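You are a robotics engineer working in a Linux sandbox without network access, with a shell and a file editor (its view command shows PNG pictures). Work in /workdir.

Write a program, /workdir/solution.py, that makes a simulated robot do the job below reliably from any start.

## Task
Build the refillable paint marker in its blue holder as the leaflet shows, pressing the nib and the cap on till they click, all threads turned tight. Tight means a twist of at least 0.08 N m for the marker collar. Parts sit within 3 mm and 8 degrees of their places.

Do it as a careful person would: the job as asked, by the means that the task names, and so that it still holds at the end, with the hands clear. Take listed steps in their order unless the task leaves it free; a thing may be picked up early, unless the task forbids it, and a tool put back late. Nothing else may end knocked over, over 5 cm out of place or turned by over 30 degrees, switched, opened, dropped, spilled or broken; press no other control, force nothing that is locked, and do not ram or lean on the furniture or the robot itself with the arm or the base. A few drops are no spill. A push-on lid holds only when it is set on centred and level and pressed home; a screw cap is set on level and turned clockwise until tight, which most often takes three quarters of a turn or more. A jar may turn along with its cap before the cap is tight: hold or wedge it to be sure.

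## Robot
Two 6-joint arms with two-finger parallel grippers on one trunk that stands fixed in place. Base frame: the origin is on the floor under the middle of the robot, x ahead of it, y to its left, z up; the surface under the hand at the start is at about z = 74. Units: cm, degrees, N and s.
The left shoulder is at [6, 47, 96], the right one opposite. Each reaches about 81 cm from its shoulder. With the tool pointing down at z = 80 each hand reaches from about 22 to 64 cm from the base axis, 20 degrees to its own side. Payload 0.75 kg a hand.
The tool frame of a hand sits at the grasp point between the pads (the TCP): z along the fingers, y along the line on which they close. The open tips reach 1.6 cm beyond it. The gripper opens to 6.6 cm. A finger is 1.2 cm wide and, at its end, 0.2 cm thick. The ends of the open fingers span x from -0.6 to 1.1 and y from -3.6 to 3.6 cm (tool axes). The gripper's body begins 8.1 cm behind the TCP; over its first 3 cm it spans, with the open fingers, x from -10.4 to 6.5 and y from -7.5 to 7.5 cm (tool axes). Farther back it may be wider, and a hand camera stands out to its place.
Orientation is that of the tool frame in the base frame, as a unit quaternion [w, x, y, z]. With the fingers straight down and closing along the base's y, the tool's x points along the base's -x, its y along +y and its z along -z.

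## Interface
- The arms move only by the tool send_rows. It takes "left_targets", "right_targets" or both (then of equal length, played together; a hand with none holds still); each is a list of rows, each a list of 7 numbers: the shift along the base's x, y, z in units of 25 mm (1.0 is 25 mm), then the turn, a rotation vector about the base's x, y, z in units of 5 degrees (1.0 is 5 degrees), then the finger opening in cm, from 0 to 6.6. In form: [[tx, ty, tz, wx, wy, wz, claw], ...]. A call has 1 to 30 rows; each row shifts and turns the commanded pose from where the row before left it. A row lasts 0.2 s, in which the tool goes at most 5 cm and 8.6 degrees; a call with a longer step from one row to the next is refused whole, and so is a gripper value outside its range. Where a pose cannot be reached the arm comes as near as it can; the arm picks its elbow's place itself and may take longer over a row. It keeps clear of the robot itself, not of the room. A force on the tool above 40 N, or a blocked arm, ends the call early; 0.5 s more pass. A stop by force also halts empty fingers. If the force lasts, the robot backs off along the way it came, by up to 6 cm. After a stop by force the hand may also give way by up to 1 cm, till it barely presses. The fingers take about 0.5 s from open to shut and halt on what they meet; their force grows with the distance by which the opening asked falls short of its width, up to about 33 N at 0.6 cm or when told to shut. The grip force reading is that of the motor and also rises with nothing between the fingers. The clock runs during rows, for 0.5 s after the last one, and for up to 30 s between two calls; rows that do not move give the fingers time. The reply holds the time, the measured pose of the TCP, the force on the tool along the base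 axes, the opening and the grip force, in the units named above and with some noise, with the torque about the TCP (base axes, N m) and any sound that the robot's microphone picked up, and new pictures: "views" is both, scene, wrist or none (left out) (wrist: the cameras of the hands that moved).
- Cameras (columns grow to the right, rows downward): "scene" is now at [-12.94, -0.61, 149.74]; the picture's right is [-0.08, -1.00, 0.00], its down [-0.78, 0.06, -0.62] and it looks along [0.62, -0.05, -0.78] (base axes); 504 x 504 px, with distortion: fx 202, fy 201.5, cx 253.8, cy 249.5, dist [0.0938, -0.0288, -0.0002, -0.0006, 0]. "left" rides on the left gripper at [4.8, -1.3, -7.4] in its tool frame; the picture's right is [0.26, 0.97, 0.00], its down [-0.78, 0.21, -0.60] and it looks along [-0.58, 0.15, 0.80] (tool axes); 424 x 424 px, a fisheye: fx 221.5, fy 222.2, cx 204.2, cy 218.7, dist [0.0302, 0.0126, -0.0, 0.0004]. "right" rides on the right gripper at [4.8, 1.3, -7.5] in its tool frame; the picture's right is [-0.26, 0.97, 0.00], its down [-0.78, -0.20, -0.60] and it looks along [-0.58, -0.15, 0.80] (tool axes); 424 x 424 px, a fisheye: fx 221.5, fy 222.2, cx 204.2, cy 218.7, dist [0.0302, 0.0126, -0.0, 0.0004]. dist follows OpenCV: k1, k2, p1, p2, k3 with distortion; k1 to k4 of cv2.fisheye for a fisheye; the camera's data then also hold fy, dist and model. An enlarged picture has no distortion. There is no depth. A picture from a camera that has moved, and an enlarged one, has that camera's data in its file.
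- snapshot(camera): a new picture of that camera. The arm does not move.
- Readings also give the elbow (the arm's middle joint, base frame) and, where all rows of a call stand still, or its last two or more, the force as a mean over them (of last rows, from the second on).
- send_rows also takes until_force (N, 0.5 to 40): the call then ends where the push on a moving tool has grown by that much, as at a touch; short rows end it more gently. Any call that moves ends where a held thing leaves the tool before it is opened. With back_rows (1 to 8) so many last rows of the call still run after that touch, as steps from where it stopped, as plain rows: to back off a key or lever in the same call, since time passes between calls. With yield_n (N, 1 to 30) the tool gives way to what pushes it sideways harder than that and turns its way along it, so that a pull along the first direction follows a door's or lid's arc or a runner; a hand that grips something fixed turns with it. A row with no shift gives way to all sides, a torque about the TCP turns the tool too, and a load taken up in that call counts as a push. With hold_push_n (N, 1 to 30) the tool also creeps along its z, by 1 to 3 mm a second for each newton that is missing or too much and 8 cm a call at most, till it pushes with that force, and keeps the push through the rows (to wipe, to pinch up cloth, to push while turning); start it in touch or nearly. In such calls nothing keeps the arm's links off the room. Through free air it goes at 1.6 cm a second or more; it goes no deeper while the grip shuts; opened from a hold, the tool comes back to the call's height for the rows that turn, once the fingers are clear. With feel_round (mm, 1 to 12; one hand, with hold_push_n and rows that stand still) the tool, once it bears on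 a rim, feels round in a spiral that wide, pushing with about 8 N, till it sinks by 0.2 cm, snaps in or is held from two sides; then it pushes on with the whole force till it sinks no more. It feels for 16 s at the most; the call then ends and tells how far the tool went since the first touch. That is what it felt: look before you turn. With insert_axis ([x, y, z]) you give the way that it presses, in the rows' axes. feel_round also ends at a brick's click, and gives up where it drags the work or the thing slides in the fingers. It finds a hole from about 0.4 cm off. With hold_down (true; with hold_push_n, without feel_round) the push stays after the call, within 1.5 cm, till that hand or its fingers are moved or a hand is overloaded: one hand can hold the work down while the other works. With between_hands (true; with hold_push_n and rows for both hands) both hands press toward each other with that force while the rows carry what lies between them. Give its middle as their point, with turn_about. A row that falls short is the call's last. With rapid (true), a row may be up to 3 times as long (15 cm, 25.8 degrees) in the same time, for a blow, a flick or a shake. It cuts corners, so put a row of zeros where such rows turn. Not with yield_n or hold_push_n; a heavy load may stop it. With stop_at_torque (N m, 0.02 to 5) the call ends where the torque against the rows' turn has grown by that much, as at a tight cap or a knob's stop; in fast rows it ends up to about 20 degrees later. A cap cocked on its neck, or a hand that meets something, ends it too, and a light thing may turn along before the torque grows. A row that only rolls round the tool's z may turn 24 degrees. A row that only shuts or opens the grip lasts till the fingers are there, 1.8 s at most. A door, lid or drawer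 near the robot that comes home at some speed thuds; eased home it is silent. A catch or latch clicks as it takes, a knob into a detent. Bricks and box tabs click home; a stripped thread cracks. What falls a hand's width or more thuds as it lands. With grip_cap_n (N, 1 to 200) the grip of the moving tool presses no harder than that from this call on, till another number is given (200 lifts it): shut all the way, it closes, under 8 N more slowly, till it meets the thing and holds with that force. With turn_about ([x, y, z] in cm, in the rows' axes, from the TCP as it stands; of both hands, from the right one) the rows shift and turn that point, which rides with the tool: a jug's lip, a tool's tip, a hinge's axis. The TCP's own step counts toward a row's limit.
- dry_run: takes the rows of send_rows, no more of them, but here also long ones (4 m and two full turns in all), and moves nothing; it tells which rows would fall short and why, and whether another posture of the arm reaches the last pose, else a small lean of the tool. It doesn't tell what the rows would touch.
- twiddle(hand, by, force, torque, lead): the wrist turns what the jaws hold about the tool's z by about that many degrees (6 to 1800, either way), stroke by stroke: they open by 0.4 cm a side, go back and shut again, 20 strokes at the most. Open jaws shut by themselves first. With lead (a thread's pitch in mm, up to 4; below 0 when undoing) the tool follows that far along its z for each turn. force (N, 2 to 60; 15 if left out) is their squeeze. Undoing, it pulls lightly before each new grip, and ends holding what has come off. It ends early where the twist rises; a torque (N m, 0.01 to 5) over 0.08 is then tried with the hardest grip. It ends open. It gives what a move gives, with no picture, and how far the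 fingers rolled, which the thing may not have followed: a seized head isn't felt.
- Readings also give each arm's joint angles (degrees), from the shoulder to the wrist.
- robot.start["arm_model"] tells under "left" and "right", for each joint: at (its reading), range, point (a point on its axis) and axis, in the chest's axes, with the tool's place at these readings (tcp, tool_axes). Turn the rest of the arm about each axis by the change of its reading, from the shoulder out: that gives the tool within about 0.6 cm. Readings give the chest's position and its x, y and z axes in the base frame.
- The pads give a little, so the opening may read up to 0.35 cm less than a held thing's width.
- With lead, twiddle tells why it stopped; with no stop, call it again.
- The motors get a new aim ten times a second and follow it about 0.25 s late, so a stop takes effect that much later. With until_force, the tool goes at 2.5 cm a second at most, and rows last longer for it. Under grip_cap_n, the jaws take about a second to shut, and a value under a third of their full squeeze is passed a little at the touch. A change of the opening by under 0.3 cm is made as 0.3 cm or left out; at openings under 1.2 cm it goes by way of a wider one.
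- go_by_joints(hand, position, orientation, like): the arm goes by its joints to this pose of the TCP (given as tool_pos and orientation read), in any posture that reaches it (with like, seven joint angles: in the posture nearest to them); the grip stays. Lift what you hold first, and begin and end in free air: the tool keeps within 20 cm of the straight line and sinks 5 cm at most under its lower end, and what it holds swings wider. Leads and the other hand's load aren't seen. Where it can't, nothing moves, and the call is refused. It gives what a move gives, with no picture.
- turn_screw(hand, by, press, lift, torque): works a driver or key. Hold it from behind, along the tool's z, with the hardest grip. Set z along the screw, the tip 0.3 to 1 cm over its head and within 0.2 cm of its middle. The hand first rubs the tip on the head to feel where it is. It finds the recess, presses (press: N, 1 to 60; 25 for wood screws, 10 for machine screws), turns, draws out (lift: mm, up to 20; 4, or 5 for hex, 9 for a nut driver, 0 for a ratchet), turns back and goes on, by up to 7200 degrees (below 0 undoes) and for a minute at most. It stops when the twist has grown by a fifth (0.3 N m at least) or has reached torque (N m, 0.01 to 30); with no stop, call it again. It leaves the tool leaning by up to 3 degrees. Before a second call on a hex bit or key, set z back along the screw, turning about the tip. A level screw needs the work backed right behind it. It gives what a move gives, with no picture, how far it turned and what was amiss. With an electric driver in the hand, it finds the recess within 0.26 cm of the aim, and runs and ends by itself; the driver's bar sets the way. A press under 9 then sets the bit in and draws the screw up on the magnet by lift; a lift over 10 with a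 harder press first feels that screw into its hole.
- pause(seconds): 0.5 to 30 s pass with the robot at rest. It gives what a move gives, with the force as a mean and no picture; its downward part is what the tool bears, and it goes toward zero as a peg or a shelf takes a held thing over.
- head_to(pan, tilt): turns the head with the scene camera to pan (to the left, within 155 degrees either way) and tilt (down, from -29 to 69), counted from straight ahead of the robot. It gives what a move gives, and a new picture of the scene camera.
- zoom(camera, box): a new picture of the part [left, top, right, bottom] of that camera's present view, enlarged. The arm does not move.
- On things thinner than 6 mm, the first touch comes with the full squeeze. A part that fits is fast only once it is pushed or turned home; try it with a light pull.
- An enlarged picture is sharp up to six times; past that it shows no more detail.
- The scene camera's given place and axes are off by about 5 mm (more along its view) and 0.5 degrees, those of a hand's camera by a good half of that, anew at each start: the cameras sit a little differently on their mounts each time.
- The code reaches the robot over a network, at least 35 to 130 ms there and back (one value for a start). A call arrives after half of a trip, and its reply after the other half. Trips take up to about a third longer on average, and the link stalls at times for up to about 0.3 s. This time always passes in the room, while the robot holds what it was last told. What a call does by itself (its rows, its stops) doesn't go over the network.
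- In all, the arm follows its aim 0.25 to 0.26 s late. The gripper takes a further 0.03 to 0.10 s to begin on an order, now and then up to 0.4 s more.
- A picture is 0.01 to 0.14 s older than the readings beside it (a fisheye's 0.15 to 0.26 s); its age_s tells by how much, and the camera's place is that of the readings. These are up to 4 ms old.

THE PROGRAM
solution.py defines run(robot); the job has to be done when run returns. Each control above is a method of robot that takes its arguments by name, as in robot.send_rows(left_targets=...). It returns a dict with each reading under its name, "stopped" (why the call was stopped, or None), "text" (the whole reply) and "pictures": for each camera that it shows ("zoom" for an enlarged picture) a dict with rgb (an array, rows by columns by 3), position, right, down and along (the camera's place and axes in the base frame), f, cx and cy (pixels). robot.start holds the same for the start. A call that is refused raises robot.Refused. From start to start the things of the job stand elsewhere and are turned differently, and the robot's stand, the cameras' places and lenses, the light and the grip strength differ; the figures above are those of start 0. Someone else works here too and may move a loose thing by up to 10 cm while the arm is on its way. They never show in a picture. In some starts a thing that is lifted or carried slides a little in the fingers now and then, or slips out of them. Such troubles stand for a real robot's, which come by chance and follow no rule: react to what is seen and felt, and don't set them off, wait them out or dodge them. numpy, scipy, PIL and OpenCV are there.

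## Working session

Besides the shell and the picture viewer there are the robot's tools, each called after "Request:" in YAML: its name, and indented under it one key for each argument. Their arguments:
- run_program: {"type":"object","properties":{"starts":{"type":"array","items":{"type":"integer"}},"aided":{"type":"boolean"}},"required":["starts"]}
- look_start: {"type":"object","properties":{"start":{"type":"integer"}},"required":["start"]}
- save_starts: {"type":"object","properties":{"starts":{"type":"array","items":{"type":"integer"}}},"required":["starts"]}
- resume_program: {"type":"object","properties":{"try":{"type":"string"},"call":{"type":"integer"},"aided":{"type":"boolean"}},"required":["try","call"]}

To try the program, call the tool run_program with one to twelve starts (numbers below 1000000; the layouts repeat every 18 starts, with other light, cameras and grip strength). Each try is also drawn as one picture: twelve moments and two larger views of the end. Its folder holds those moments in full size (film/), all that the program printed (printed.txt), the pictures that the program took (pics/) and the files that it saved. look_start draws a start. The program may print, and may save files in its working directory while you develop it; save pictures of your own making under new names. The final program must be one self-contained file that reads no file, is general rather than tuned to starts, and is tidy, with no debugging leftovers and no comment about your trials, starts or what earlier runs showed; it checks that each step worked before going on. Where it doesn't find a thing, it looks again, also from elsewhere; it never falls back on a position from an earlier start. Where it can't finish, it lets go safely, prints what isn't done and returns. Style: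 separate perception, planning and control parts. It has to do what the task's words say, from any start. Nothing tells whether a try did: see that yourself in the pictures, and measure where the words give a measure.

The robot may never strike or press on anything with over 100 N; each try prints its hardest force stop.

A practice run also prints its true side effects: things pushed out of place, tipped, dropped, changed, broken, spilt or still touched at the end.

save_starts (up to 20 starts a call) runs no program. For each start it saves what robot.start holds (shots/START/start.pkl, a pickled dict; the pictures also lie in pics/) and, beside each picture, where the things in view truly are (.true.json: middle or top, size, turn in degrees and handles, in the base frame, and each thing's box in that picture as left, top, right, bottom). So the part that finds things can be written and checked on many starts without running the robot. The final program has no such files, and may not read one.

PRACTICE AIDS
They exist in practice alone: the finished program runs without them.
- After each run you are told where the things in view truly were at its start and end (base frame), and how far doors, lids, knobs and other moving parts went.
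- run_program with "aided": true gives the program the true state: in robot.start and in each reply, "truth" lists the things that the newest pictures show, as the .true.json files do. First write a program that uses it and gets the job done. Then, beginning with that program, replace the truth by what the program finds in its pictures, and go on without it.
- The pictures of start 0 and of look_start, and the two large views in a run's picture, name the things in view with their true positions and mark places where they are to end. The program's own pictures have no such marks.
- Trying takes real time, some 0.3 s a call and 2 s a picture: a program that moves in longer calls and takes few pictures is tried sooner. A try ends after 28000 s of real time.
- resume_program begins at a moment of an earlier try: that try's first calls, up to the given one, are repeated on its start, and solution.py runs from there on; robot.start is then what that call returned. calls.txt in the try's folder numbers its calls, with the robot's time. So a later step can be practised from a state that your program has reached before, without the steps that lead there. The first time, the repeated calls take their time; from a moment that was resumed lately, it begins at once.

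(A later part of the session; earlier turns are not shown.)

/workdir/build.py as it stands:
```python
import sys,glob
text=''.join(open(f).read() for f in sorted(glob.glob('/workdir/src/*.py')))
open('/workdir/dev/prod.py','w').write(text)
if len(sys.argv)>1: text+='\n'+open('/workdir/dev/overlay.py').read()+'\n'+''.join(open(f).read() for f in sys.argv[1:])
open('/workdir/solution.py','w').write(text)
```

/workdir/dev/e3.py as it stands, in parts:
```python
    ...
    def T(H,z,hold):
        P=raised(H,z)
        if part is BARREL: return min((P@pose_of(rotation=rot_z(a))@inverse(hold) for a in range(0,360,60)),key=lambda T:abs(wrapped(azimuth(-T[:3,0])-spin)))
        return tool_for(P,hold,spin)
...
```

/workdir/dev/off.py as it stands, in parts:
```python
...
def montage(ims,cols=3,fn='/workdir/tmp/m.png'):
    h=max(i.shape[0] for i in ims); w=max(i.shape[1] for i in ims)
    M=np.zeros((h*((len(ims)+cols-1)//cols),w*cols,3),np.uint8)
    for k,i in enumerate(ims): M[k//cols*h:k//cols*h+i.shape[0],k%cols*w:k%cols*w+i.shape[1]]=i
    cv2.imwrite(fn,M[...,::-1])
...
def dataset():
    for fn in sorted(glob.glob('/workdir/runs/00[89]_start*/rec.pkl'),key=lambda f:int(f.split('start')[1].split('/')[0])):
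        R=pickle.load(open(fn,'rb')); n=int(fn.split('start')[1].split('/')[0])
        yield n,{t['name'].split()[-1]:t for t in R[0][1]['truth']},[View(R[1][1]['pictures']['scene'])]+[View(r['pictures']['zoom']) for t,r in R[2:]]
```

```bash
cd /workdir; cat src/20_perception.py src/25_survey.py
```

```text
# ======================================================================
# Perception: fitting shapes to pictures
# ======================================================================

class View:
    """A picture with its camera."""

    def __init__(self, picture, pose=None):
        self.rgb = np.asarray(picture['rgb'])
        self.size = self.rgb.shape[0]
        self.focal = np.array([picture['f'], picture.get('fy', picture['f'])], float)
        self.centre = np.array([picture['cx'], picture['cy']], float) - 0.5
        self.model, self.dist = picture.get('model'), picture.get('dist')
        self.pose = self.given_pose(picture) if pose is None else pose
        smooth = cv2.GaussianBlur(self.rgb.astype(np.float32), (0, 0), 1.0)
        self.slopes = [cv2.Sobel(smooth, cv2.CV_32F, 1 - k, k, scale=0.125) for k in (0, 1)]

    @staticmethod
    def given_pose(picture):
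        axes = np.array([picture['right'], picture['down'], picture['along']], float).T
        return pose_of(picture['position'], Rotation.from_matrix(axes).as_matrix())

    @property
    def eye(self):
        return self.pose[:3, 3]

    def project(self, points):
        local = (np.asarray(points, float) - self.eye) @ self.pose[:3, :3]
        off = np.hypot(local[..., 0], local[..., 1]) + 1e-12
        t = np.arctan2(off, local[..., 2])
        if self.model == 'fisheye':
            t = t * np.polyval(np.r_[self.dist[3::-1], 1], t * t)
        else:
            t = np.tan(np.minimum(t, 1.5))
            if self.model:
                t = t * np.polyval(np.r_[self.dist[1::-1], 1], np.minimum(t * t, 2))
        return self.centre + self.focal * local[..., :2] * (t / off)[..., None]

    def rays(self, pixels):
        flat = (np.asarray(pixels, float) - self.centre) / self.focal
        t = off = np.linalg.norm(flat, axis=-1) + 1e-12
        for _ in range(8 if self.model else 0):
            t = off / np.polyval(np.r_[self.dist[3 if self.model == 'fisheye' else 1::-1], 1], t * t)
        t = t if self.model == 'fisheye' else np.arctan(t)
        return np.concatenate([flat * (np.sin(t) / off)[..., None], np.cos(t)[..., None]], axis=-1) @ self.pose[:3, :3].T

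    def at_height(self, pixels, z):
        rays = self.rays(pixels)
        return self.eye + rays * (z - self.eye[2]) / np.minimum(rays[..., 2:], -1e-3)

    def scale(self, point):
        """Pixels to the centimetre at a point."""
        return self.focal[0] / np.linalg.norm(point - self.eye)

    def within(self, pixels, margin=3):
        inside = ((pixels > margin) & (pixels < self.size - 1 - margin)).all(axis=-1)
        if self.model == 'fisheye':
            inside &= np.linalg.norm((pixels - self.centre) / self.focal, axis=-1) < 1.08
        return inside

    @staticmethod
    def sample(image, pixels):
        return cv2.remap(image, pixels.astype(np.float32), None, cv2.INTER_LINEAR, borderMode=cv2.BORDER_REPLICATE)

    def normals(self, points, directions):
        along = unit(self.project(points + 0.01 * directions) - self.project(points))
        return np.c_[along[:, 1], -along[:, 0]]

    def find_edges(self, pixels, normals, reach):
        """How far along each normal the likeliest edge lies, and its strength."""
        offsets = np.arange(-np.ceil(reach) - 1, np.ceil(reach) + 1.1, 0.5)
        at = pixels[:, None] + offsets[:, None] * normals[:, None]
        gx, gy = (self.sample(s, at) for s in self.slopes)
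        nx, ny = normals[:, 0, None, None], normals[:, 1, None, None]
        across, along = np.linalg.norm(gx * nx + gy * ny, axis=2), np.linalg.norm(gy * nx - gx * ny, axis=2)
        peak = (across[:, 2:-2] >= across[:, 1:-3]) & (across[:, 2:-2] > across[:, 3:-1])
        strength = np.where(peak, np.maximum(across - 1.5 * along, 0)[:, 2:-2], 0)
        best = np.argmax(strength / (strength + 6) * np.exp(-(offsets[2:-2] / reach) ** 2), axis=1)
        rows = np.arange(len(best))
        a, b, c = (across[rows, best + k] for k in (0, 2, 4))
        return offsets[best + 2] + np.clip((a - c) / (2 * (a - 2 * b + c) - 1e-6), -0.5, 0.5), strength[rows, best]

    def edge_map(self, angle, blur):
        """From 0 to 1, how clearly an edge with its normal at this angle lies near each pixel."""
        (gx, gy), (nx, ny) = self.slopes, heading(angle)[:2].astype(np.float32)
        strength = np.maximum(np.linalg.norm(gx * nx + gy * ny, axis=2) - 1.5 * np.linalg.norm(gy * nx - gx * ny, axis=2), 0)
        return cv2.GaussianBlur(cv2.dilate(strength / (strength + 3), np.ones((3, 3))), (0, 0), blur)


def unhidden(points, eye, body):
    keep = np.ones(len(points), bool)
    for solid, pose in body:
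        back = inverse(pose)
        keep[keep] = ~solid.hides(apply(back, points[keep]), apply(back, eye))
    return keep


def visible_edges(body, view, hiders=(), gap=5.0):
    """Points on the edges of a body that the view shows, about gap pixels apart, and the edges' normals there."""
    found = []
    for solid, pose in body:
        points, runs, _ = solid.edges(apply(inverse(pose), view.eye), gap / view.scale(pose[:3, 3]))
        found.append((apply(pose, points), runs @ pose[:3, :3].T))
    points, runs = (np.concatenate(x) for x in zip(*found))
    keep = view.within(view.project(points))
    keep[keep] = unhidden(points[keep], view.eye, list(body) + list(hiders))
    return points[keep], view.normals(points[keep], runs[keep])


@dataclass
class Fit:
    pose: np.ndarray
    match: float
    doubt: np.ndarray = field(default_factory=lambda: np.zeros(6))


def freedom(shift, turn, axes=np.eye(3)):
    """How far a pose may be off along and about the given axes, as a matrix from unit errors to a twist."""
    return np.kron(np.eye(2), axes) * np.r_[np.ones(3) * shift, np.ones(3) * turn]


def fit_pose(body, pose, views, spread, about, hiders=(), reaches=(9, 6, 4, 3, 2, 2), start=None):
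    """Moves a body, within the spread round the pose, till its edges lie on those in the views."""
    errors = np.zeros(6) if start is None else np.linalg.lstsq(spread, twist_between(
        pose_of(about, pose[:3, :3]), start @ inverse(pose) @ pose_of(about, pose[:3, :3])), rcond=None)[0]
    for reach in reaches:
        twist = spread @ errors
        here, rows = carried(body, moved(pose, twist, about)), []
        for view in views:
            points, normals = visible_edges(here, view, hiders)
            if len(points):
                pixels = view.project(points)
                pull = np.stack([((view.project(points + 1e-3 * e) - pixels) * normals).sum(axis=1) * 1e3
                                 for e in np.eye(3)], axis=1)
                swing = np.radians(np.cross(points - about - twist[:3], pull))
                rows.append((np.c_[pull, swing] @ spread, *view.find_edges(pixels, normals, reach)))
        if sum(len(row[1]) for row in rows) < 12:
            return Fit(pose, 0.0)
        slopes, offsets, strengths = (np.concatenate(x) for x in zip(*rows))
        step = np.zeros(6)
        for width in (0.6, 0.6, 0.3, 0.3, 0.3):
            miss = offsets - slopes @ step
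            weights = strengths / (strengths + 3) / (1 + (miss / (reach * width)) ** 2) ** 2 * min(1, 150 / len(miss))
            information = slopes.T @ (slopes * weights[:, None]) + np.eye(6)
            step = np.linalg.solve(information, slopes.T @ (weights * offsets) - errors)
        errors = errors + step
    return Fit(moved(pose, spread @ errors, about), float(np.mean((np.abs(miss) < 1) & (strengths > 1.3))),
               np.sqrt(np.diag(spread @ np.linalg.inv(information) @ spread.T)))


def slide_to_edges(body, pose, view, about, reach, scales=(1.0,), hiders=()):
    """A rough pose: the body slid across the view, by up to reach cm, to where its edges suit best."""
    points, normals = visible_edges(carried(body, pose), view, hiders)
    pixels, middle = view.project(points), view.project(about)
    bins = np.round(azimuth(normals) / 22.5).astype(int) % 8
    span = int(np.clip(reach * view.scale(about) / 2, 1, 100))
    pad = span + 100
    maps = [np.pad(view.edge_map(22.5 * b, 1.5)[::2, ::2], pad) for b in range(8)]
    best = (-1.0, 1.0, np.zeros(2))
    for scale in scales:
        cells = np.clip(np.round((middle + (pixels - middle) * scale) / 2).astype(int), -99, view.size // 2 + 99) + pad
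        score = np.zeros((2 * span + 1,) * 2, np.float32)
        for (x, y), b in zip(cells, bins):
            score += maps[b][y - span:y + span + 1, x - span:x + span + 1]
        if score.max() > best[0]:
            best = (score.max(), scale, 2 * (np.array(np.unravel_index(score.argmax(), score.shape))[::-1] - span))
    found = view.eye + view.rays(middle + best[2]) * np.linalg.norm(about - view.eye) / best[1]
    return shifted(pose, found - about)


def swing_to_edges(body, pose, view, hiders=(), reach=8):
    """Rough poses, the best first: the body swung round the camera to where its edges suit."""
    points, normals = visible_edges(carried(body, pose), view, hiders, gap=10)
    bins = np.round(azimuth(normals) / 22.5).astype(int) % 8
    maps = np.array([view.edge_map(22.5 * b, 2.5) for b in range(8)])
    steps = np.arange(-reach, reach + 0.1)
    turns = np.stack(np.meshgrid(steps, steps, steps[::2]), axis=-1).reshape(-1, 3) @ view.pose[:3, :3].T
    rotations = Rotation.from_rotvec(np.radians(turns)).as_matrix()
    pixels = view.project(view.eye + (points - view.eye) @ rotations.transpose(0, 2, 1))
    cells = np.clip(np.round(pixels).astype(int), 0, view.size - 1)
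    score = (maps[bins, cells[..., 1], cells[..., 0]] * view.within(pixels)).sum(axis=1)
    chosen = []
    for k in np.argsort(-score)[:200]:
        if all(np.linalg.norm(turns[k] - turns[j]) > 2.5 for j in chosen):
            chosen.append(k)
    return [turned(pose, rotations[k], view.eye) for k in chosen[:5]]


def finger_hiders(tool, opening):
    return placed([finger(side, opening, back=-6.5, margin=0.04) for side in (-1, 1)], tool)


def fit_mount(shots, mount):
    """The camera's pose in the frame of the fingers, from pictures of them, each with its opening."""
    spread, errors = np.array([0.3, 0.3, 0.3, 0.25, 0.25, 0.25]), np.zeros(6)
    for reach in (16, 14, 12, 9, 7, 5, 4, 3, 2, 2):
        information, pull = np.diag(1 / spread ** 2), -errors / spread ** 2
        for picture, opening in shots:
            view = View(picture, moved(mount, errors, mount[:3, 3]))
            lines = [(c[i], c[j], np.linspace(0.05, last, count))
                     for c in (finger(side, opening).corners for side in (-1, 1))
                     for i, j, last, count in ((0, 2, 0.95, 8), (2, 3, 0.8, 2), (3, 7, 0.75, 25), (0, 4, 0.95, 25))]
            points = np.concatenate([a + np.outer(t, b - a) for a, b, t in lines])
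            normals = view.normals(points, np.concatenate([np.tile(unit(b - a), (len(t), 1)) for a, b, t in lines]))
            pixels = view.project(points)
            offsets, strengths = view.find_edges(pixels, normals, reach)
            slopes = np.stack([((pixels - view.project(apply(moved(np.eye(4), 1e-3 * e, view.eye), points)))
                                * normals).sum(axis=1) * 1e3 for e in np.eye(6)], axis=1)
            beside = pixels[:, None] + normals[:, None] * (offsets[:, None] + [-2.5, 2.5])[..., None]
            dark = view.sample(view.rgb, beside).max(axis=2).min(axis=1) < 70
            weights = strengths / (strengths + 10) / (1 + (offsets / reach / 0.7) ** 2) ** 2 * view.within(pixels) * dark
            information += slopes.T @ (slopes * weights[:, None])
            pull += slopes.T @ (weights * offsets)
        errors = errors + np.linalg.solve(information, pull)
    return moved(mount, errors, mount[:3, 3])


# ======================================================================
# Perception: finding the things on the table
# ======================================================================

def log_colours(rgb):
    return np.log(np.asarray(rgb, np.float32) + 6)


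def rough_holder(view, table):
    """The holder's rough pose: a blue disc at its place on a wood-coloured board."""
    colours = log_colours(cv2.GaussianBlur(view.rgb, (0, 0), 1.0))
    warmth = colours[..., 0] - colours[..., 2]
    places = grid_points((26, 64, 39), (-35, 35, 71), (table + BOARD_THICKNESS,) * 2 + (1,))

    def mean_warmth(points, yaw):
        return view.sample(warmth, view.project(places[:, None] + points @ rot_z(yaw).T)).mean(axis=1)

    circle = heading(np.arange(0, 360, 30.0))
    disc = mean_warmth(np.r_[circle * 2, circle * 4] + UP * 1.6, 0)
    rim = np.array([(x, y, 0) for x, y in grid_points((-12, 6.5, 5), (-21, 21, 2))]
                   + [(6.5, y, 0) for y in (-16, -11, 11, 16)])
    beyond = rim + np.where(np.abs(rim[:, 1:2]) > 20, [0, 3, 0] * np.sign(rim), [3.5, 0, 0])
    yaws = np.arange(-30, 31, 5.0)
    score = np.array([mean_warmth(circle * 8 * [0.9, 1, 0] - [1, 0, 0], yaw) - disc
                      + mean_warmth(rim, yaw) - mean_warmth(beyond, yaw) for yaw in yaws])
    turn, place = np.unravel_index(score.argmax(), score.shape)
    return pose_of(places[place], rot_z(yaws[turn]))


def fit_board(views, rough):
    """Fits holder and board. Gives their pose set level, and the change of the cameras' poses that goes with it."""
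    body = placed(HOLDER + [BOARD]) + STANDS
    spread, about = freedom(1.0, [0.6, 0.6, 3]), rough[:3, 3]
    fit = fit_pose(body, rough, views[:1], spread, about, reaches=(5, 4, 3, 2))
    fit = fit_pose(body, rough, views[1:], spread, about, reaches=(10, 7, 5, 3, 2, 2), start=fit.pose)
    level = pose_of(fit.pose[:3, 3], rot_z(azimuth(fit.pose[:3, 0])))
    return Fit(level, fit.match), level @ inverse(fit.pose)


def find_leaflet(view, holder):
    """The leaflet's pose: a bright sheet that stands on the darker table behind the board."""
    table = holder[2, 3] - BOARD_THICKNESS
    light = log_colours(cv2.GaussianBlur(view.rgb, (0, 0), 0.7))[..., 2]
    places = apply(holder, grid_points((9, 38, 59), (-20, 20, 81), (-BOARD_THICKNESS,) * 2 + (1,)))
    half = LEAFLET_WIDTH / 2
    inside, outside = (np.r_[grid_points((0, 0, 1), (-half + 1, half - 1, 14), (d, d, 1)),
                             grid_points((0, 0, 1), (d - half, half - d, 2), (1, 13, 5))] for d in (0.5, -0.9))
    best = (0.15, None)
    for yaw in np.arange(-30, 31, 1.5):
        rotation = holder[:3, :3] @ rot_z(yaw) @ rot_y(LEAFLET_LEAN)
        within, without = (view.sample(light, view.project(places[:, None] + p @ rotation.T)) for p in (inside, outside))
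        score = np.clip(within - without, -0.1, 0.5).mean(axis=1)
        if score.max() > best[0]:
            best = (score.max(), pose_of(np.r_[places[score.argmax(), :2], table], rotation))
    return best[1]


def outline_mask(view, body, grow=0):
    """The pixels that a body covers."""
    mask = np.zeros((view.size,) * 2, np.uint8)
    for solid, pose in body:
        points = apply(pose, solid.hull_points())
        points = points[unit(points - view.eye) @ view.pose[:3, 2] > 0.1]
        if len(points) > 2:
            cv2.fillConvexPoly(mask, cv2.convexHull(np.clip(view.project(points), -4e3, 4e3).round().astype(np.int32)), 1)
    return cv2.dilate(mask, cv2.getStructuringElement(cv2.MORPH_ELLIPSE, (2 * grow + 1,) * 2)) > 0
```

```bash
cd /workdir; cat src/30_planning.py src/40_control.py
```

```text
# ======================================================================
# Planning
# ======================================================================

class HeightMap:
    """The height of everything on the table but one part, widened by a close and by a wide margin."""
    CELL, CORNER, SIZE = 0.2, np.array([0.0, -80.0]), (500, 800)
    CLOSE, WIDE = 0.25, 1.2

    def __init__(self, scene, but=None, with_marker=True):
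        x, y = np.meshgrid(*(c + self.CELL * np.arange(n) for c, n in zip(self.CORNER, self.SIZE)), indexing='ij')
        points = np.stack([x, y, np.full(x.shape, scene.table)], axis=-1)
        heights = np.where(x < PLATE_EDGE, PLATE_TOP, scene.floor(points)).astype(np.float32)
        if scene.leaflet is not None:
            back, along = (points - scene.leaflet[:3, 3]) @ heading(azimuth(scene.leaflet[:3, 2])), \
                apply(inverse(scene.leaflet), points)[..., 1]
            rise = np.clip((back + 0.5) / np.tan(np.radians(LEAFLET_LEAN)), 0, LEAFLET_LENGTH * scene.leaflet[2, 2])
            heights = np.maximum(heights, scene.table + rise * (np.abs(along) < LEAFLET_WIDTH / 2 + 0.5), dtype=np.float32)
        fixed = STANDS + (scene.marker() if with_marker else placed(HOLDER[:1]))
        for solid, pose in carried(fixed, scene.holder) + scene.loose_bodies(but):
            r, angle, z = np.meshgrid(np.linspace(0, 1, int(solid.radius * 8) + 2), np.arange(0, 360, 8 / solid.radius),
                                      np.linspace(solid.low, solid.high, int((solid.high - solid.low) * 8) + 2))
            skin = apply(pose, heading(angle.ravel()) * (solid.radius * r.reshape(-1, 1)) + UP * z.reshape(-1, 1))
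            np.maximum.at(heights, self.cells(skin), skin[:, 2])
        self.close, self.wide = (cv2.dilate(heights, cv2.getStructuringElement(
            cv2.MORPH_ELLIPSE, (2 * round(margin / self.CELL) + 1,) * 2)) for margin in (self.CLOSE, self.WIDE))

    def cells(self, points):
        cells = np.clip(np.round((points[..., :2] - self.CORNER) / self.CELL).astype(int), 0, np.array(self.SIZE) - 1)
        return cells[..., 0], cells[..., 1]

    def clearance(self, tools, points, wide):
        """For each tool pose, the least height of the points above the map."""
        at = points @ np.swapaxes(tools[..., :3, :3], -1, -2) + tools[..., None, :3, 3]
        return (at[..., 2] - (self.wide if wide else self.close)[self.cells(at)]).min(axis=-1)


def finger_points(opening):
    """Points on the skin of both fingers."""
    found = []
    for side in (-1, 1):
        corners = finger(side, opening, back=-7.0).corners
        for t in (0, 0.05, 0.11, 0.18, 0.26, 0.36, 0.47, 0.6, 0.73, 0.86, 1):
            a, b, c, d = corners[:4] + t * (corners[4:] - corners[:4])
            found += [np.linspace(p, q, 2 + int(np.linalg.norm(p - q) / (0.5 + 1.5 * t)), endpoint=False)
                      for p, q in ((a, b), (b, d), (d, c), (c, a))]
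    return np.concatenate(found)


PALM_POINTS = np.r_[grid_points((-10.4, 6.5, 9), (-7.5, 7.5, 8), (-11.5, -8.1, 2)),
                    grid_points((3.0, 7.0, 3), (-3.2, 3.2, 4), (-7.0, -7.0, 1)),
                    grid_points((-9.0, 5.0, 5), (-5.0, 5.0, 4), (-23.0, -15.0, 3))]


def opening_for(part):
    return part.width + 1.2


def spare_room(heights, tools, opening):
    """By how much the hand clears everything; below zero it is too near."""
    return np.minimum(heights.clearance(tools, finger_points(opening), False) - 0.08,
                      heights.clearance(tools, PALM_POINTS, True) - 0.8)


def strain(q):
    """A cost for postures near the limits of the joints or a straight elbow or wrist; infinite beyond them."""
    shoulder, elbow, roll, pitch, twist = np.moveaxis(q[..., 1:], -1, 0)
    allowed = (shoulder < 66) & (elbow > 27) & (elbow < 165) & (pitch > 14) & (pitch < 118) \
        & (np.abs(roll) < 160) & (np.abs(twist) < 165)
    cost = (np.maximum(55 - elbow, 0) / 18) ** 2 + (np.maximum(35 - pitch, 0) / 15) ** 2 \
        + (roll / 130) ** 2 + (twist / 130) ** 2
    return np.where(allowed, cost, np.inf)


def grasp_pose(grip, lean, spin):
    """The tool in the frame of the part. It leans from the part's axis by lean, toward the direction spin."""
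    rotation = rot_z(spin) @ rot_y(180 - lean)
    return pose_of(UP * grip[0] - rotation @ np.array([PAD_X, 0, FINGERTIP - grip[1]]), rotation)


def grasp_cost(links, heights, part, tools, lifts):
    """What it costs to have the tool at these poses and at the given heights above them."""
    cost = np.max([strain(links.joints(shifted(tools, UP * lift))) for lift in lifts], axis=0)
    able = np.isfinite(cost)
    room = spare_room(heights, tools[able], opening_for(part))
    roomy = np.minimum(heights.clearance(shifted(tools[able], UP * 0.2), finger_points(opening_for(part) + 0.8), False),
                       heights.clearance(tools[able], PALM_POINTS, True) - 2.5)
    cost[able] += np.where(room < 0, np.inf, 1.0 * (roomy < 0))
    return cost


def transit(links, heights, start, end, opening, load=None):
    """Joint goals from one posture to another, with the arm raised and drawn in as far as the things ask."""
    t = np.linspace(0, 1, 41)[:, None]
    hump = np.minimum(np.minimum(t, 1 - t) * 5, 1)
    points = finger_points(opening) if load is None else np.r_[finger_points(opening), load]
    best = (-np.inf, None)
    for rise, fold in ((0, 0), (3, 0), (6, 0), (10, 0), (12, 10), (15, 0), (20, 18), (22, 5), (30, 25), (40, 35)):
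        way = start + (end - start) * np.clip(t * 1.4 - 0.2, 0, 1) + hump * np.array([0, -rise, fold, 0, 0, 0])
        tools = links.pose(way)
        room = np.minimum(heights.clearance(tools, points, True), heights.clearance(tools, PALM_POINTS, True) - 1)
        needed = np.minimum(2.0, np.where(t[:, 0] < 0.5, room[0], room[-1]) - 0.3 + 3 * hump[:, 0])
        if (room - needed).min() > best[0]:
            best = ((room - needed).min(), way[[6, 8, 32, 34, 40]] if rise else way[-1:])
        if best[0] >= 0:
            break
    return best[1]


# ======================================================================
# Control
# ======================================================================

class Lag:
    """How far each joint's aim has to lead it: a sag, and a play in the sense of its motion."""
    SCATTER = np.array([0.07, 0.12, 0.15, 0.1, 0.15, 0.15])
    PLAY = np.array([0.15, 0.7, 0.45, 0.1, 0.2, 0.2])

    def __init__(self):
        self.values = np.c_[[0, -0.9, -0.5, 0, 0, 0], self.PLAY]
        self.doubt = np.zeros((6, 2, 2))
        self.loosen(1.0, 1.0)

    def loosen(self, sag, play=0.0):
        self.doubt[:, 0, 0] += (sag * self.PLAY) ** 2
        self.doubt[:, 1, 1] += (0.5 * play * self.PLAY) ** 2

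    def lead(self, sense):
        return self.values[:, 0] + sense * self.values[:, 1]

    def note(self, lag, sense, slid):
        surprise = lag - self.lead(sense)
        telling = (sense != 0) & (slid | (surprise * sense > 0))
        row = np.c_[np.ones(6), sense]
        spread = np.einsum('jab,jb->ja', self.doubt, row)
        gain = spread / ((spread * row).sum(axis=1) + self.SCATTER ** 2)[:, None] * telling[:, None]
        self.values += gain * surprise[:, None]
        self.values[:, 1] = np.clip(self.values[:, 1], 0.2 * self.PLAY, 2.5 * self.PLAY)
        self.doubt -= gain[:, :, None] * spread[:, None, :]


class Arm:
    """Moves one arm by its joints. They stick, so each is aimed past its goal by the lag that it has shown."""
    ROW_UNITS = np.repeat([2.5, 5.0], 3)
    STIFFNESS = np.array([43.0, 265.0, 227.0, 10.4, 37.1, 10.4])
    NEGLIGIBLE = np.array([0.025, 0.06, 0.08, 0.1, 0.08, 0.15])

    def __init__(self, robot, side):
        self.robot, self.side = robot, side
        self.reply = robot.start
        self.links = Linkage(robot.start['arm_model'][side]['point'][1] + np.array(robot.start['chest position']))
        self.lag = Lag()
        self.aim, self.aim_known = self.joints, False
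        self.opening = self.width
        self.lens = View(robot.start['pictures'][side])
        self.mount = inverse(self.links.nominal_pose(self.joints)) @ self.lens.pose
        self.mount = fit_mount([(robot.start['pictures'][side], self.width)], self.mount)

    @property
    def joints(self):
        w, x, y, z = self.reply[self.side + '_orientation']
        return self.links.nominal_joints(pose_of(self.reply[self.side + '_tool_pos'],
                                                 Rotation.from_quat([x, y, z, w]).as_matrix()))

    @property
    def pose(self):
        return self.links.pose(self.joints)

    @property
    def width(self):
        return self.reply[self.side + '_gripper_width']

    def send(self, aims, **options):
        """Sends one row for each set of joint aims. False if the robot stopped short."""
        poses = self.links.nominal_pose(np.array([self.aim, *aims]))
        rows = [np.r_[twist_between(a, b) / self.ROW_UNITS, self.opening].tolist() for a, b in zip(poses, poses[1:])]
        for first in range(0, len(rows), 30):
            self.reply = self.robot.send_rows(**{self.side + '_targets': rows[first:first + 30]}, **options)
            self.aim = aims[min(first + 30, len(rows)) - 1]
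            if self.reply['stopped'] or 'hold_push_n' in options:
                self.aim, self.aim_known = self.joints + self.lag.lead(0), False
                self.lag.loosen(1.0)
                return not self.reply['stopped']
        return True

    def stepped(self, aims):
        """The way through the aims, cut into rows of a length that the robot takes."""
        rows = []
        for start, end in zip([self.aim, *aims], aims):
            poses = self.links.nominal_pose(np.linspace(start, end, 9))
            shift = 8 * np.linalg.norm(np.diff(poses[:, :3, 3], axis=0), axis=1).max()
            turn = 8 * np.linalg.norm(to_rotvec(poses[1:, :3, :3] @ poses[:-1, :3, :3].transpose(0, 2, 1)), axis=1).max()
            count = int(np.ceil(max(shift / 3.5, turn / 7.5, np.abs(end - start).max() / 9, 1)))
            rows += list(np.linspace(start, end, count + 1)[1:])
        return rows

    def follow(self, goals, free=True, **options):
        """Goes through the joint goals; free tells that nothing is touched on the way."""
        before, goals = self.joints, np.array(goals)
        sense, turning, aims = np.zeros(6), before, []
        for goal in goals:
            going = np.abs(goal - turning) > self.NEGLIGIBLE
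            sense, turning = np.where(going, np.sign(goal - turning), sense), np.where(going, goal, turning)
            aims.append(goal + self.lag.lead(sense))
        arrived = self.send(self.stepped(aims), **options)
        change = min(0.12 + np.abs(goals[-1] - before).max() / 25, 1.0)
        self.lag.loosen(change, change)
        if free and arrived:
            self.lag.note(self.aim - self.joints, sense, (self.joints - before) * sense > 0.1)
        return arrived

    def slide(self, goal, pace=1.0, **options):
        """Goes along a straight line, pace cm to the row."""
        start = self.pose
        twist = twist_between(start, goal)
        count = int(np.ceil(max(np.linalg.norm(twist[:3]) / pace, np.linalg.norm(twist[3:]) / 6, 3)))
        line = np.array([moved(start, twist * k / count, start[:3, 3]) for k in range(1, count + 1)])
        return self.follow(self.links.joints(line), **options)

    def settle(self, goal, sideways=0.06, upright=0.12, point=np.zeros(3), tries=6):
        """Corrects the arm till a point of the tool is near enough to where the goal pose has it."""
        for _ in range(tries):
            miss = apply(self.pose, point) - apply(goal, point)
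            if np.hypot(miss[0], miss[1]) < sideways and abs(miss[2]) < upright:
                return
            self.slide(goal, pace=0.5)

    def levers(self, point):
        """How far a point of the tool moves for a degree of each joint."""
        q = self.joints
        here = apply(self.links.pose(q), point)
        return np.array([(apply(self.links.pose(q + 0.01 * e), point) - here) * 100 for e in np.eye(6)])

    def press(self, point, start, end):
        """Bears straight down at a point of the tool, with a force that goes from start to end."""
        q = self.joints
        sinking = self.links.joints(shifted(self.pose, -UP * 0.5)) - self.links.joints(self.pose)
        lead = self.lag.lead(np.clip(sinking / 0.1, -1, 1))
        give = -self.levers(point)[:, 2] * (180 / np.pi) ** 2 / 100 / self.STIFFNESS
        return self.send(self.stepped([q + lead + give * force for force in np.linspace(start, end, 5)[1:]]))

    def entry_steps(self, point, target):
        """Turns of waist, shoulder and one more joint that bring a point of the tool to the target, and how
        far the point lies beside the arc along which the shoulder alone would take it there."""
        q, levers = self.joints, self.levers(point)
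        outward = np.abs(levers @ unit(np.cross(levers[0], levers[1])))
        used = [0, 1, 2 if outward[3:5].max() < 0.17 else 3 + int(np.argmax(outward[3:5]))]
        steps = np.zeros(6)
        for _ in range(2):
            steps[used] += np.linalg.solve(levers[used].T, target - apply(self.links.pose(q + steps), point))
        return steps, float(np.linalg.norm((steps * [1, 0, 1, 1, 1, 1] @ levers)[:2]))

    def line_up(self, point, target, tolerance, tries=8):
        for _ in range(tries):
            steps, beside = self.entry_steps(point, target)
            if beside < tolerance:
                return
            self.follow(np.linspace(self.joints, self.joints + steps * [1, 0, 1, 1, 1, 1], 4)[1:])

    def dip(self, point, height):
        """Lowers a point of the tool to a height with the shoulder alone, which keeps it on a known arc."""
        q = self.joints
        here, lower = (apply(self.links.pose(q + [0, turn, 0, 0, 0, 0]), point)[2] for turn in (0, 1))
        return self.follow(np.linspace(q, q + [0, (height - here) / (lower - here), 0, 0, 0, 0], 6)[1:], free=False)

    def take_bearings(self):
        """Gives the robot the present aim outright, so that the rows count from a known pose again."""
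        if not self.aim_known:
            pose = self.links.nominal_pose(self.aim)
            x, y, z, w = Rotation.from_matrix(pose[:3, :3]).as_quat().tolist()
            self.reply = self.robot.go_by_joints(hand=self.side, position=pose[:3, 3].tolist(), orientation=[w, x, y, z],
                                                 like=list(self.reply[self.side + '_joint angles']))
            self.aim_known = True
            self.lag = Lag()

    def grip(self, opening, force=200):
        self.opening = float(opening)
        self.send([self.aim], grip_cap_n=force)

    def look(self):
        return View(self.robot.snapshot(camera=self.side)['pictures'][self.side], self.pose @ self.mount)

    def look_at(self, points, margin=0.0):
        """An enlarged picture that holds the points, with a margin in cm."""
        self.lens.pose = self.pose @ self.mount
        pixels = self.lens.project(points)
        low, high = pixels.min(axis=0), pixels.max(axis=0)
        half = np.clip((high - low).max() / 2 + margin * self.lens.scale(np.mean(points, axis=0)), 36, 150)
        middle = np.clip((low + high) / 2, half, self.lens.size - half)
        reply = self.robot.zoom(camera=self.side, box=np.r_[middle - half, middle + half].tolist())
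        return View(reply['pictures']['zoom'], self.lens.pose)
```

```bash
cd /workdir; cat dev/overlay.py dev/off.py dev/e3.py dev/e4.py tmp/a.py; cat mont.py
```

```text
import pickle, os, time
np.set_printoptions(precision=2,suppress=True,linewidth=220)
LOG=open('log.txt','a')
def log(*a): print(*[round(float(x),3) if isinstance(x,(float,np.floating)) else x for x in a],file=LOG,flush=True)
def tool_rot(yaw,tilt=0): return rot_z(yaw)@rot_y(180-tilt)
class Proxy:
    def __init__(s,robot,n=0): s.r=robot; s.n=n; s.start=robot.start; s.Refused=robot.Refused; s.truth={}; s.take(robot.start)
    def take(s,r):
        for t in r.get('truth') or []: s.truth[t['name']]=t
    def __getattr__(s,k):
        if k in('r','__getstate__','__setstate__'): raise AttributeError(k)
        f=getattr(s.r,k)
        def g(**kw):
            s.n+=1; r=f(**kw); s.take(r)
            odd={a:b for a,b in r.items() if a not in s.start and a not in('truth','pictures') and 'mean' not in a and 'allow' not in a and k not in('zoom','snapshot')}
            if r.get('stopped') or odd or (k=='send_rows' and not r['text'].startswith('clock')): log('  #',s.n,k,r.get('stopped'),'|',r['text'][:r['text'].find('clock')][:200].replace('\n',' '),str(odd)[:200])
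            return r
        return g
    def T(s,name): return [t for n,t in s.truth.items() if name.split()[-1] in n][0]
DN=[0]
def draw(view,bodies,tag,hiders=(),size=636,gamma=.75):
    sc=size/view.size; im=cv2.resize((255*(view.rgb/255.)**gamma).astype(np.uint8),(size,size),interpolation=cv2.INTER_CUBIC)
    for k,b in enumerate(bodies):
        if not len(b): continue
        other=[x for j,o in enumerate(bodies) if j!=k for x in o]
        for u in view.project(visible_edges(b,view,list(hiders)+other,gap=6)[0]):
            cv2.circle(im,tuple(np.round(((u+.5)*sc-.5)*16).astype(int)),13,[(0,255,0),(0,255,255),(255,0,0)][k%3],-1,cv2.LINE_AA,4)
    if tag is None: return im
    DN[0]+=1; cv2.putText(im,f'{DN[0]} {tag}',(4,18),0,.6,(255,255,0),2)
    cv2.imwrite(f'd{DN[0]:03d}_{tag.replace(" ","_")}.jpg',im[...,::-1],[1,92])

import sys,types
def _mod():
    m=types.ModuleType(__name__); m.__dict__.update(globals()); sys.modules[__name__]=m
def save(robot,tag,*state):
    _mod()
    class P(pickle.Pickler):
        def persistent_id(s,o): return 'robot' if isinstance(o,Proxy) else o.name if isinstance(o,Part) else None
    with open(f'{tag}.pkl','wb') as f: P(f).dump((robot.n,state))
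    log('saved',tag,robot.n)
def load(robot,fn):
    _mod()
    class U(pickle.Unpickler):
        def persistent_load(s,k): return robot if k=='robot' else [p for p in PARTS if p.name==k][0]
    robot.n,state=U(open(fn,'rb')).load(); return state
import os; os.chdir('/workdir/tmp')
exec(open('/workdir/dev/prod.py').read()); exec(open('/workdir/dev/overlay.py').read())
import json,glob
def loadpic(fn):
    fn=fn.replace('.png','').replace('.json','')
    d=json.load(open(fn+'.json')); d['rgb']=cv2.imread(fn+'.png')[...,::-1].copy(); return d
def montage(ims,cols=3,fn='/workdir/tmp/m.png'):
    h=max(i.shape[0] for i in ims); w=max(i.shape[1] for i in ims)
    M=np.zeros((h*((len(ims)+cols-1)//cols),w*cols,3),np.uint8)
    for k,i in enumerate(ims): M[k//cols*h:k//cols*h+i.shape[0],k%cols*w:k%cols*w+i.shape[1]]=i
    cv2.imwrite(fn,M[...,::-1])
def true_pose(t,part):
    c=np.array(t['centre']); return c,t['tilt'],t['yaw']
def dataset():
    for fn in sorted(glob.glob('/workdir/runs/00[89]_start*/rec.pkl'),key=lambda f:int(f.split('start')[1].split('/')[0])):
        R=pickle.load(open(fn,'rb')); n=int(fn.split('start')[1].split('/')[0])
        yield n,{t['name'].split()[-1]:t for t in R[0][1]['truth']},[View(R[1][1]['pictures']['scene'])]+[View(r['pictures']['zoom']) for t,r in R[2:]]
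def truth_scene(robot):
    H=pose_of(np.array(robot.T('holder')['centre'])-[0,0,1.9]); S=Scene(H)
    t=robot.T('leaflet'); R=rot_z(t['yaw']+90); S.leaflet=pose_of(np.r_[t['centre'][:2],74]-R[:,0]*9.65,R@rot_y(28))
    for p in PARTS:
        t=robot.T(p.name); z=75.2 if t['foot_top_z'][0]>75 else 74
        S.loose[p]=pose_of([*t['centre'][:2],76.2 if p is BALL else z],rot_z(t['yaw']+90))
    return S
WORLD=placed(HOLDER+[BOARD])
def localise(A,S,first=False,extra=()):
    v=A.look(); hid=finger_hiders(A.pose,A.width)+list(extra)+S.loose_bodies()
    body=S.marker()+placed([BOARD])
    starts=swing_to_edges(body,S.holder,v,hid) if first else [S.holder]
    f=max((fit_pose(body,s,[v],freedom(2,5) if first else freedom(.5,1),S.holder[:3,3],hid,(10,8,6,4,3,2,2)) for s in starts),key=lambda f:f.match)
    seen=S.holder@inverse(f.pose)@A.pose; log('loc',f.match,twist_between(A.pose,seen))
    A.links.learn(A.joints,seen)
def goto(A,S,T,part=None,hold=None):
    hm=HeightMap(S,part if hold is not None else None)
    load=None if hold is None else apply(hold,grid_points((-part.radius,part.radius,2),(-part.radius,part.radius,2),(0,part.height,5)))
    A.follow(transit(A.links,hm,A.joints,A.links.joints(T),A.opening,load)); A.take_bearings()
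def extent(part,pose): return apply(pose,grid_points((-part.radius,part.radius,2),(-part.radius,part.radius,2),(0,part.height,2)))
def refine(A,S,part):
    P=S.loose[part]; v=A.look_at(extent(part,P),.8); hid=finger_hiders(A.pose,A.width)+S.loose_bodies(part); body=placed(part.solids)
    c=part.middle(P); st=slide_to_edges(body,P,v,c,.8,(.97,1,1.03),hid)
    m=part.middle(st); st=shifted(P,v.eye+(m-v.eye)*(c[2]-v.eye[2])/(m[2]-v.eye[2])-c)
    f=max((fit_pose(body,st@pose_of(rotation=rot_z(a)),[v],freedom([.5,.5,.12],[.3,.3,10]),part.middle(st),hid) for a in ((0,20,40) if part is BARREL else (0,))),key=lambda f:f.match)
    log('refine',part.name,f.match,twist_between(P,f.pose),f.doubt); draw(v,[carried(body,f.pose)],'refine '+part.name,hid); S.loose[part]=f.pose
def held(A,part,hold,v=None):
    T=A.pose; P=T@hold; v=v or A.look_at(extent(part,P),.6); hid=finger_hiders(T,A.width); body=placed(part.solids)
    c=part.middle(P); g=apply(P,UP*part.grips[0][0])
    starts=[P]+[slide_to_edges(body,turned(P,from_rotvec(T[:3,1]*a),g),v,g,.5,(.97,1,1.03),hid) for a in (0,-6,6)]
    f=max((fit_pose(body,P,[v],freedom([.25,.05,.25],[1,6,3],T[:3,:3]),g,hid,start=s) for s in starts),key=lambda f:f.match)
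    log('held',part.name,f.match,twist_between(hold,inverse(T)@f.pose),f.doubt); draw(v,[carried(body,f.pose)],'held '+part.name,hid)
    return inverse(T)@f.pose
def pick(A,S,part,lean=20):
    spins=np.arange(0,360,10.); grip=part.grips[0]
    def best():
        P=pose_of(S.loose[part][:3,3]); tools=P@grasp_pose(grip,lean,spins); c=grasp_cost(A.links,HeightMap(S,part),part,tools,(0,5)); log('cost',c.min(),spins[c.argmin()]); return spins[c.argmin()]
    spin=best(); G=lambda: pose_of(S.loose[part][:3,3])@grasp_pose(grip,lean,spin)
    A.opening=6.6; goto(A,S,shifted(G(),UP*(part.height-grip[0]+grip[1]+3))); A.send([A.aim]*2); refine(A,S,part)
    A.opening=opening_for(part)
    A.slide(shifted(G(),UP*(part.height-grip[0]+grip[1]+.7))); A.settle(shifted(G(),UP*(part.height-grip[0]+grip[1]+.5)),.12,.3)
    A.slide(G(),.4); A.settle(G(),.08,.08); log('at grasp',twist_between(G(),A.pose))
    hold=inverse(A.pose)@S.loose[part]; A.grip(0,part.squeeze); log('width',A.width,A.reply[A.side+'_gripper_force'],robot_truth(A,part))
    hold=shifted(hold,[0,-apply(hold,UP*grip[0])[1],0])
    A.slide(shifted(A.pose,UP*3)); del S.loose[part]; log('lifted',A.width)
    return held(A,part,hold)
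def robot_truth(A,part):
    t=A.robot.T(part.name); return (t['centre'],t['yaw'],t['tilt'])
def tool_for(P,hold,spin):
    "tool pose that has the part at P with the tool leaning toward spin"
    T=P@inverse(hold); return turned(T,from_rotvec(P[:3,2]*wrapped(spin-azimuth(-T[:3,0]))),P[:3,3])
def hover(A,S,part,hold,top):
    spin=azimuth(S.holder[:3,3]-A.links.shoulder)
    def T(H,z,hold):
        P=raised(H,z)
        if part is BARREL: return min((P@pose_of(rotation=rot_z(a))@inverse(hold) for a in range(0,360,60)),key=lambda T:abs(wrapped(azimuth(-T[:3,0])-spin)))
        return tool_for(P,hold,spin)
    goto(A,S,T(S.holder,top+2.5,hold),part,hold); A.slide(T(S.holder,top+1.2,hold)); A.send([A.aim]*2)
    localise(A,S,extra=placed(part.solids,A.pose@hold))
    v=A.look_at(np.r_[extent(part,A.pose@hold),apply(S.holder,grid_points((-1.9,1.9,2),(-1.9,1.9,2),(top-3,top,2)))],.3)
    hold=held(A,part,hold,v); hid=finger_hiders(A.pose,A.width)+placed(part.solids,A.pose@hold)
    f=fit_pose(S.marker(),S.holder,[v],freedom(.1,.3),apply(S.holder,UP*top),hid); log('marker',f.match,twist_between(raised(S.holder,top),raised(f.pose,top)),f.doubt)
    draw(v,[carried(S.marker(),f.pose)],'marker',hid)
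    return hold,lambda z:T(f.pose,z,hold),f.pose
def foot(A,hold,H): return apply(inverse(H),(A.pose@hold)[:3,3])
def descend(A,part,hold,T,H,z0,z1,step=.4):
    for z in np.linspace(z0,z1,int(abs(z0-z1)/step)+2)[1:]:
        A.slide(T(z),.15,free=False); log('  z',z,foot(A,hold,H),A.reply[A.side+'_wrist_force'],A.width)
        if foot(A,hold,H)[2]>z+.6: break
def start(robot):
    S=truth_scene(robot); L,R=Arm(robot,'left'),Arm(robot,'right')
    R.follow([R.links.joints(pose_of([25,-45,105],tool_rot(5)))])
    A=L; az=azimuth(S.holder[:3,3]-A.links.shoulder)
    for k,(d,z,yaw,tilt) in enumerate([(0,17,0,10),(-3,15,40,20),(-3,15,-40,20)]):
        goto(A,S,pose_of(S.holder[:3,3]+heading(az)*d+UP*z,tool_rot(az+yaw,tilt))); A.send([A.aim]*2); localise(A,S,k==0)
    return S,A

def enter(A,hold,T,H,mouth,off=(0,0),tol=.05,depth=.4):
    p=hold[:3,3]; tgt=apply(H,[*off,mouth]); n=A.robot.n
    A.slide(T(mouth+.45),.2); A.settle(T(mouth+.4),.3,.15,p,3); A.line_up(p,tgt,tol); b=A.entry_steps(p,tgt)[1]; f0=foot(A,hold,H)
    A.dip(p,tgt[2]-depth); f=foot(A,hold,H)
    log('enter',np.array(off),'calls',A.robot.n-n,'beside',b,f0,'->',f,'IN' if f[2]<mouth-.15 else 'rim',A.reply[A.side+'_wrist_force'])
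    return f[2]<mouth-.15
def run(robot):
    robot=Proxy(robot); S,A,H=load(robot,'/workdir/runs/017_start7/stroke4.pkl'); S.fitted[COLLAR]=raised(np.eye(4),COLLAR.seat)
    A.slide(shifted(A.pose,UP*6))
    for part,top,mouth,low in ((NIB,14.65,14.55,12.5),(CAP,16.8,13.3,11)):
        hold=pick(A,S,part); hold,T,H=hover(A,S,part,hold,top)
        if part is CAP: enter(A,hold,T,H,14.6)
        enter(A,hold,T,H,mouth)
        z=mouth-.4
        while z>low:
            z-=.4; A.slide(T(z),.15,free=False); f=foot(A,hold,H); log('  z',z,f,A.reply['left_wrist_force'])
            if f[2]>z+.3: break
        log(robot_truth(A,part)); save(robot,part.name+'_on',S,A,hold,H)
        for F in range(4,33,4):
            A.press(hold[:3,3],F-4,F); log('  F',F,foot(A,hold,H),A.reply['left_wrist_force'],A.reply['left_moment'])
        A.press(hold[:3,3],F,0)
        draw(A.look_at(apply(H,grid_points((-2,2,2),(-2,2,2),(11,17,2)))),[],'down '+part.name); log('held truth',robot_truth(A,part))
        A.grip(opening_for(part)); A.slide(shifted(A.pose,UP*4)); S.fitted[part]=raised(np.eye(4),part.seat)
        draw(A.look_at(apply(H,grid_points((-2,2,2),(-2,2,2),(11,17,2)))),[carried(S.marker(),H)],'end '+part.name); log('free truth',robot_truth(A,part))
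        save(robot,part.name,S,A)
exec(open('/workdir/dev/off.py').read())
out=[]
for n,T,V in dataset():
    t0=time.time(); rough=rough_holder(V[0],74); f,fix=fit_board(V,rough)
    for v in V: v.pose=fix@v.pose
    L=find_leaflet(V[0],f.pose); true=np.array(T['holder']['centre'])-[0,0,1.9]; off=f.pose[:3,3]-true
    t=T['leaflet']; R=rot_z(t['yaw']+90); Lt=np.r_[t['centre'][:2],74]-R[:,0]*9.65
    wood=[np.median(v.sample(v.rgb,(lambda u:u[v.within(u)])(v.project(apply(f.pose,grid_points((-12,6,10),(-21,21,20),(0,0,1)))))[None])[0],axis=0) for v in V]
    print(n,'rough',rough[:2,3]-true[:2],'fit',off,round(azimuth(f.pose[:3,0]),1),round(f.match,2),'leaf',(L[:3,3]-off-Lt)[:2],round(azimuth(L[:3,2])-t['yaw']-90,1),np.array(wood).astype(int).tolist(),round(time.time()-t0,1))
    out.append((n,f.pose,fix,L))
pickle.dump(out,open('boards.pkl','wb'))
import sys
from PIL import Image, ImageDraw
import os
def mont(files, out, cols=3, size=None, label=True):
    ims=[Image.open(f).convert('RGB') for f in files]
    if size: ims=[im.resize((size,int(size*im.height/im.width)),Image.LANCZOS) for im in ims]
    w=max(i.width for i in ims); h=max(i.height for i in ims)
    rows=(len(ims)+cols-1)//cols
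    M=Image.new('RGB',(w*cols,h*rows))
    d=ImageDraw.Draw(M)
    for k,im in enumerate(ims):
        M.paste(im,((k%cols)*w,(k//cols)*h))
        if label: d.text(((k%cols)*w+3,(k//cols)*h+3),'/'.join(files[k].split('/')[-3:]),fill=(0,255,0))
    M.save(out)
if __name__=='__main__':
    out=sys.argv[1]; cols=int(sys.argv[2]); size=int(sys.argv[3]); mont(sys.argv[4:],out,cols,size or None)
```

```bash
cd /workdir; python3 - <<'E'
s=open('tmp/a.py').read()
s=s.replace("t=T['leaflet'];","t=T.get('leaflet',dict(yaw=-90,centre=[0,0,0]));")
open('tmp/a.py','w').write(s)
E
python3 build.py dev/e3.py; python3 tmp/a.py; ls runs; nproc
```

```text
0 rough [-0.5  0.5] fit [ 0.22  0.83 -0.72] 0.0 0.83 leaf [0.45 0.13] -0.5 [[155, 126, 93], [160, 133, 96], [156, 127, 94], [157, 126, 91]] 1.5
1 rough [0.5 1.5] fit [-0.23  1.33  0.39] 0.4 0.8 leaf [77.11  7.64] -8.6 [[150, 123, 94], [157, 130, 96], [145, 119, 90], [142, 115, 85]] 1.3
2 rough [-0.5  0.5] fit [ 0.39  0.11 -0.66] -0.3 0.87 leaf [72.19  3.9 ] -7.8 [[190, 158, 123], [202, 169, 130], [193, 160, 125], [193, 159, 120]] 1.3
3 rough [ 0.5 -0.5] fit [-0.04 -0.52  0.01] 0.0 0.81 leaf [0.85 0.1 ] 0.0 [[152, 126, 94], [165, 141, 101], [154, 128, 95], [152, 124, 90]] 1.3
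4 rough [ 1.5 -0.5] fit [ 1.41 -0.78 -0.05] 0.1 0.79 leaf [76.65 -0.48] 12.1 [[159, 127, 96], [172, 140, 103], [161, 130, 98], [158, 126, 92]] 1.3
5 rough [-0.5 -0.5] fit [-0.24 -0.32 -0.6 ] 0.5 0.81 leaf [0.31 0.12] 0.5 [[119, 102, 83], [133, 114, 91], [123, 105, 86], [125, 107, 84]] 1.2
6 rough [-0.5  0.5] fit [-0.32  0.01 -0.  ] 0.1 0.86 leaf [ 0.5  -0.02] 0.6 [[159, 120, 87], [159, 121, 86], [157, 119, 87], [170, 130, 91]] 1.1
7 rough [ 1.5 -0.5] fit [ 0.98 -0.15  0.18] 0.2 0.57 leaf [1.01 0.06] 1.7 [[143, 115, 86], [154, 126, 91], [143, 114, 86], [134, 105, 77]] 1.4
8 rough [-0.5  0.5] fit [ 0.01  1.12 -0.88] -0.2 0.85 leaf [ 0.47 -0.34] 0.8 [[151, 126, 95], [157, 132, 98], [150, 125, 95], [155, 126, 94]] 1.3
9 rough [-1.5  0.5] fit [-1.24  0.37 -0.49] 0.1 0.85 leaf [ 0.87 -0.1 ] 2.1 [[136, 107, 79], [147, 117, 83], [138, 108, 79], [128, 98, 69]] 1.1
11 rough [ 0.5 -0.5] fit [ 1.   -0.13 -0.87] 0.2 0.72 leaf [0.52 0.04] 0.7 [[158, 139, 108], [165, 147, 113], [157, 139, 109], [153, 133, 102]] 1.3
12 rough [-0.5  1.5] fit [-0.4   1.35 -0.58] 0.8 0.79 leaf [78.44 21.78] -9.7 [[125, 102, 77], [137, 112, 84], [131, 106, 81], [127, 103, 76]] 1.2
13 rough [-0.5 -0.5] fit [-0.45 -0.15  0.24] 0.3 0.73 leaf [ 0.3  -0.25] 0.8 [[167, 138, 100], [176, 147, 105], [168, 139, 101], [167, 137, 96]] 1.3
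14 rough [-0.5 -0.5] fit [ 0.45 -0.08 -0.8 ] -0.2 0.66 leaf [0.54 0.26] -0.2 [[153, 124, 92], [153, 126, 92], [147, 119, 88], [146, 118, 85]] 1.1
15 rough [-0.5 -0.5] fit [-0.23 -0.79 -0.01] 0.0 0.81 leaf [74.15 16.51] -9.0 [[161, 129, 93], [173, 138, 99], [165, 132, 96], [165, 132, 92]] 1.2
16 rough [ 0.5 -0.5] fit [ 0.13 -0.06  0.24] 0.1 0.84 leaf [75.64 10.06] 4.6 [[197, 163, 118], [210, 174, 124], [198, 164, 119], [199, 163, 114]] 1.2
17 rough [-1.5 -0.5] fit [-0.5  -0.06 -0.85] 0.3 0.82 leaf [76.16  1.12] 1.8 [[156, 122, 88], [164, 130, 92], [155, 121, 87], [153, 119, 85]] 1.4
002_start0
003_start0
004_start0
005_start0
006_start0
007_start7
008_start0
008_start1
008_start2
008_start3
008_start4
008_start5
008_start6
008_start7
008_start8
009_start11
009_start12
009_start13
009_start14
009_start15
009_start16
009_start17
009_start9
010_start7
011_start7
012_start7
013_start7
014_start7
015_start7
016_start7
017_start7
018_start7
2
```

```bash
cd /workdir; cat > tmp/b.py <<'E'
exec(open('/workdir/dev/off.py').read())
D={n:(T,V) for n,T,V in dataset()}
for n in (2,11): 
    print(n,{k:(t['centre'],t['tilt'],t['yaw']) for k,t in D[n][0].items()})
print(D[2][1][1].rgb.shape,D[2][1][1].focal)
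montage([v.rgb for n in (2,11) for v in D[n][1][1:]],3)
E
python3 tmp/b.py
```

```text
2 {'barrel': ([38.0, 28.9, 75.5], 93, -177.0), 'ball': ([32.5, 11.5, 76.8], 0, 90.0), 'valve': ([45.7, 7.8, 77.2], 0, 51.0), 'ring': ([33.6, -0.4, 75.6], 0, 148.0), 'collar': ([55.0, -6.7, 75.3], 93, 95.0), 'nib': ([39.0, -26.5, 75.6], 0, -149.0), 'cap': ([55.7, -26.2, 75.5], 89, -119.0), 'holder': ([44.5, -2.5, 77.1], 0, -90.0), 'board': ([39.5, -2.5, 75.8], 0, -90.0)}
11 {'barrel': ([52.5, -4.9, 75.4], 90, -127.0), 'ball': ([27.5, 21.5, 76.8], 0, 90.0), 'valve': ([38.0, 28.0, 77.2], 0, 49.0), 'ring': ([31.3, -17.1, 74.4], 180, -106.0), 'collar': ([31.9, -5.5, 77.4], 0, -99.0), 'nib': ([48.9, 12.9, 75.6], 0, 57.0), 'cap': ([37.6, -18.8, 75.5], 90, -1.0), 'holder': ([39.5, 7.5, 77.1], 0, -90.0), 'board': ([34.5, 7.5, 75.8], 0, -90.0), 'leaflet': ([65.5, 5.2, 87.3], 0, -80.0)}
(504, 504, 3) [1209. 1209.]
```

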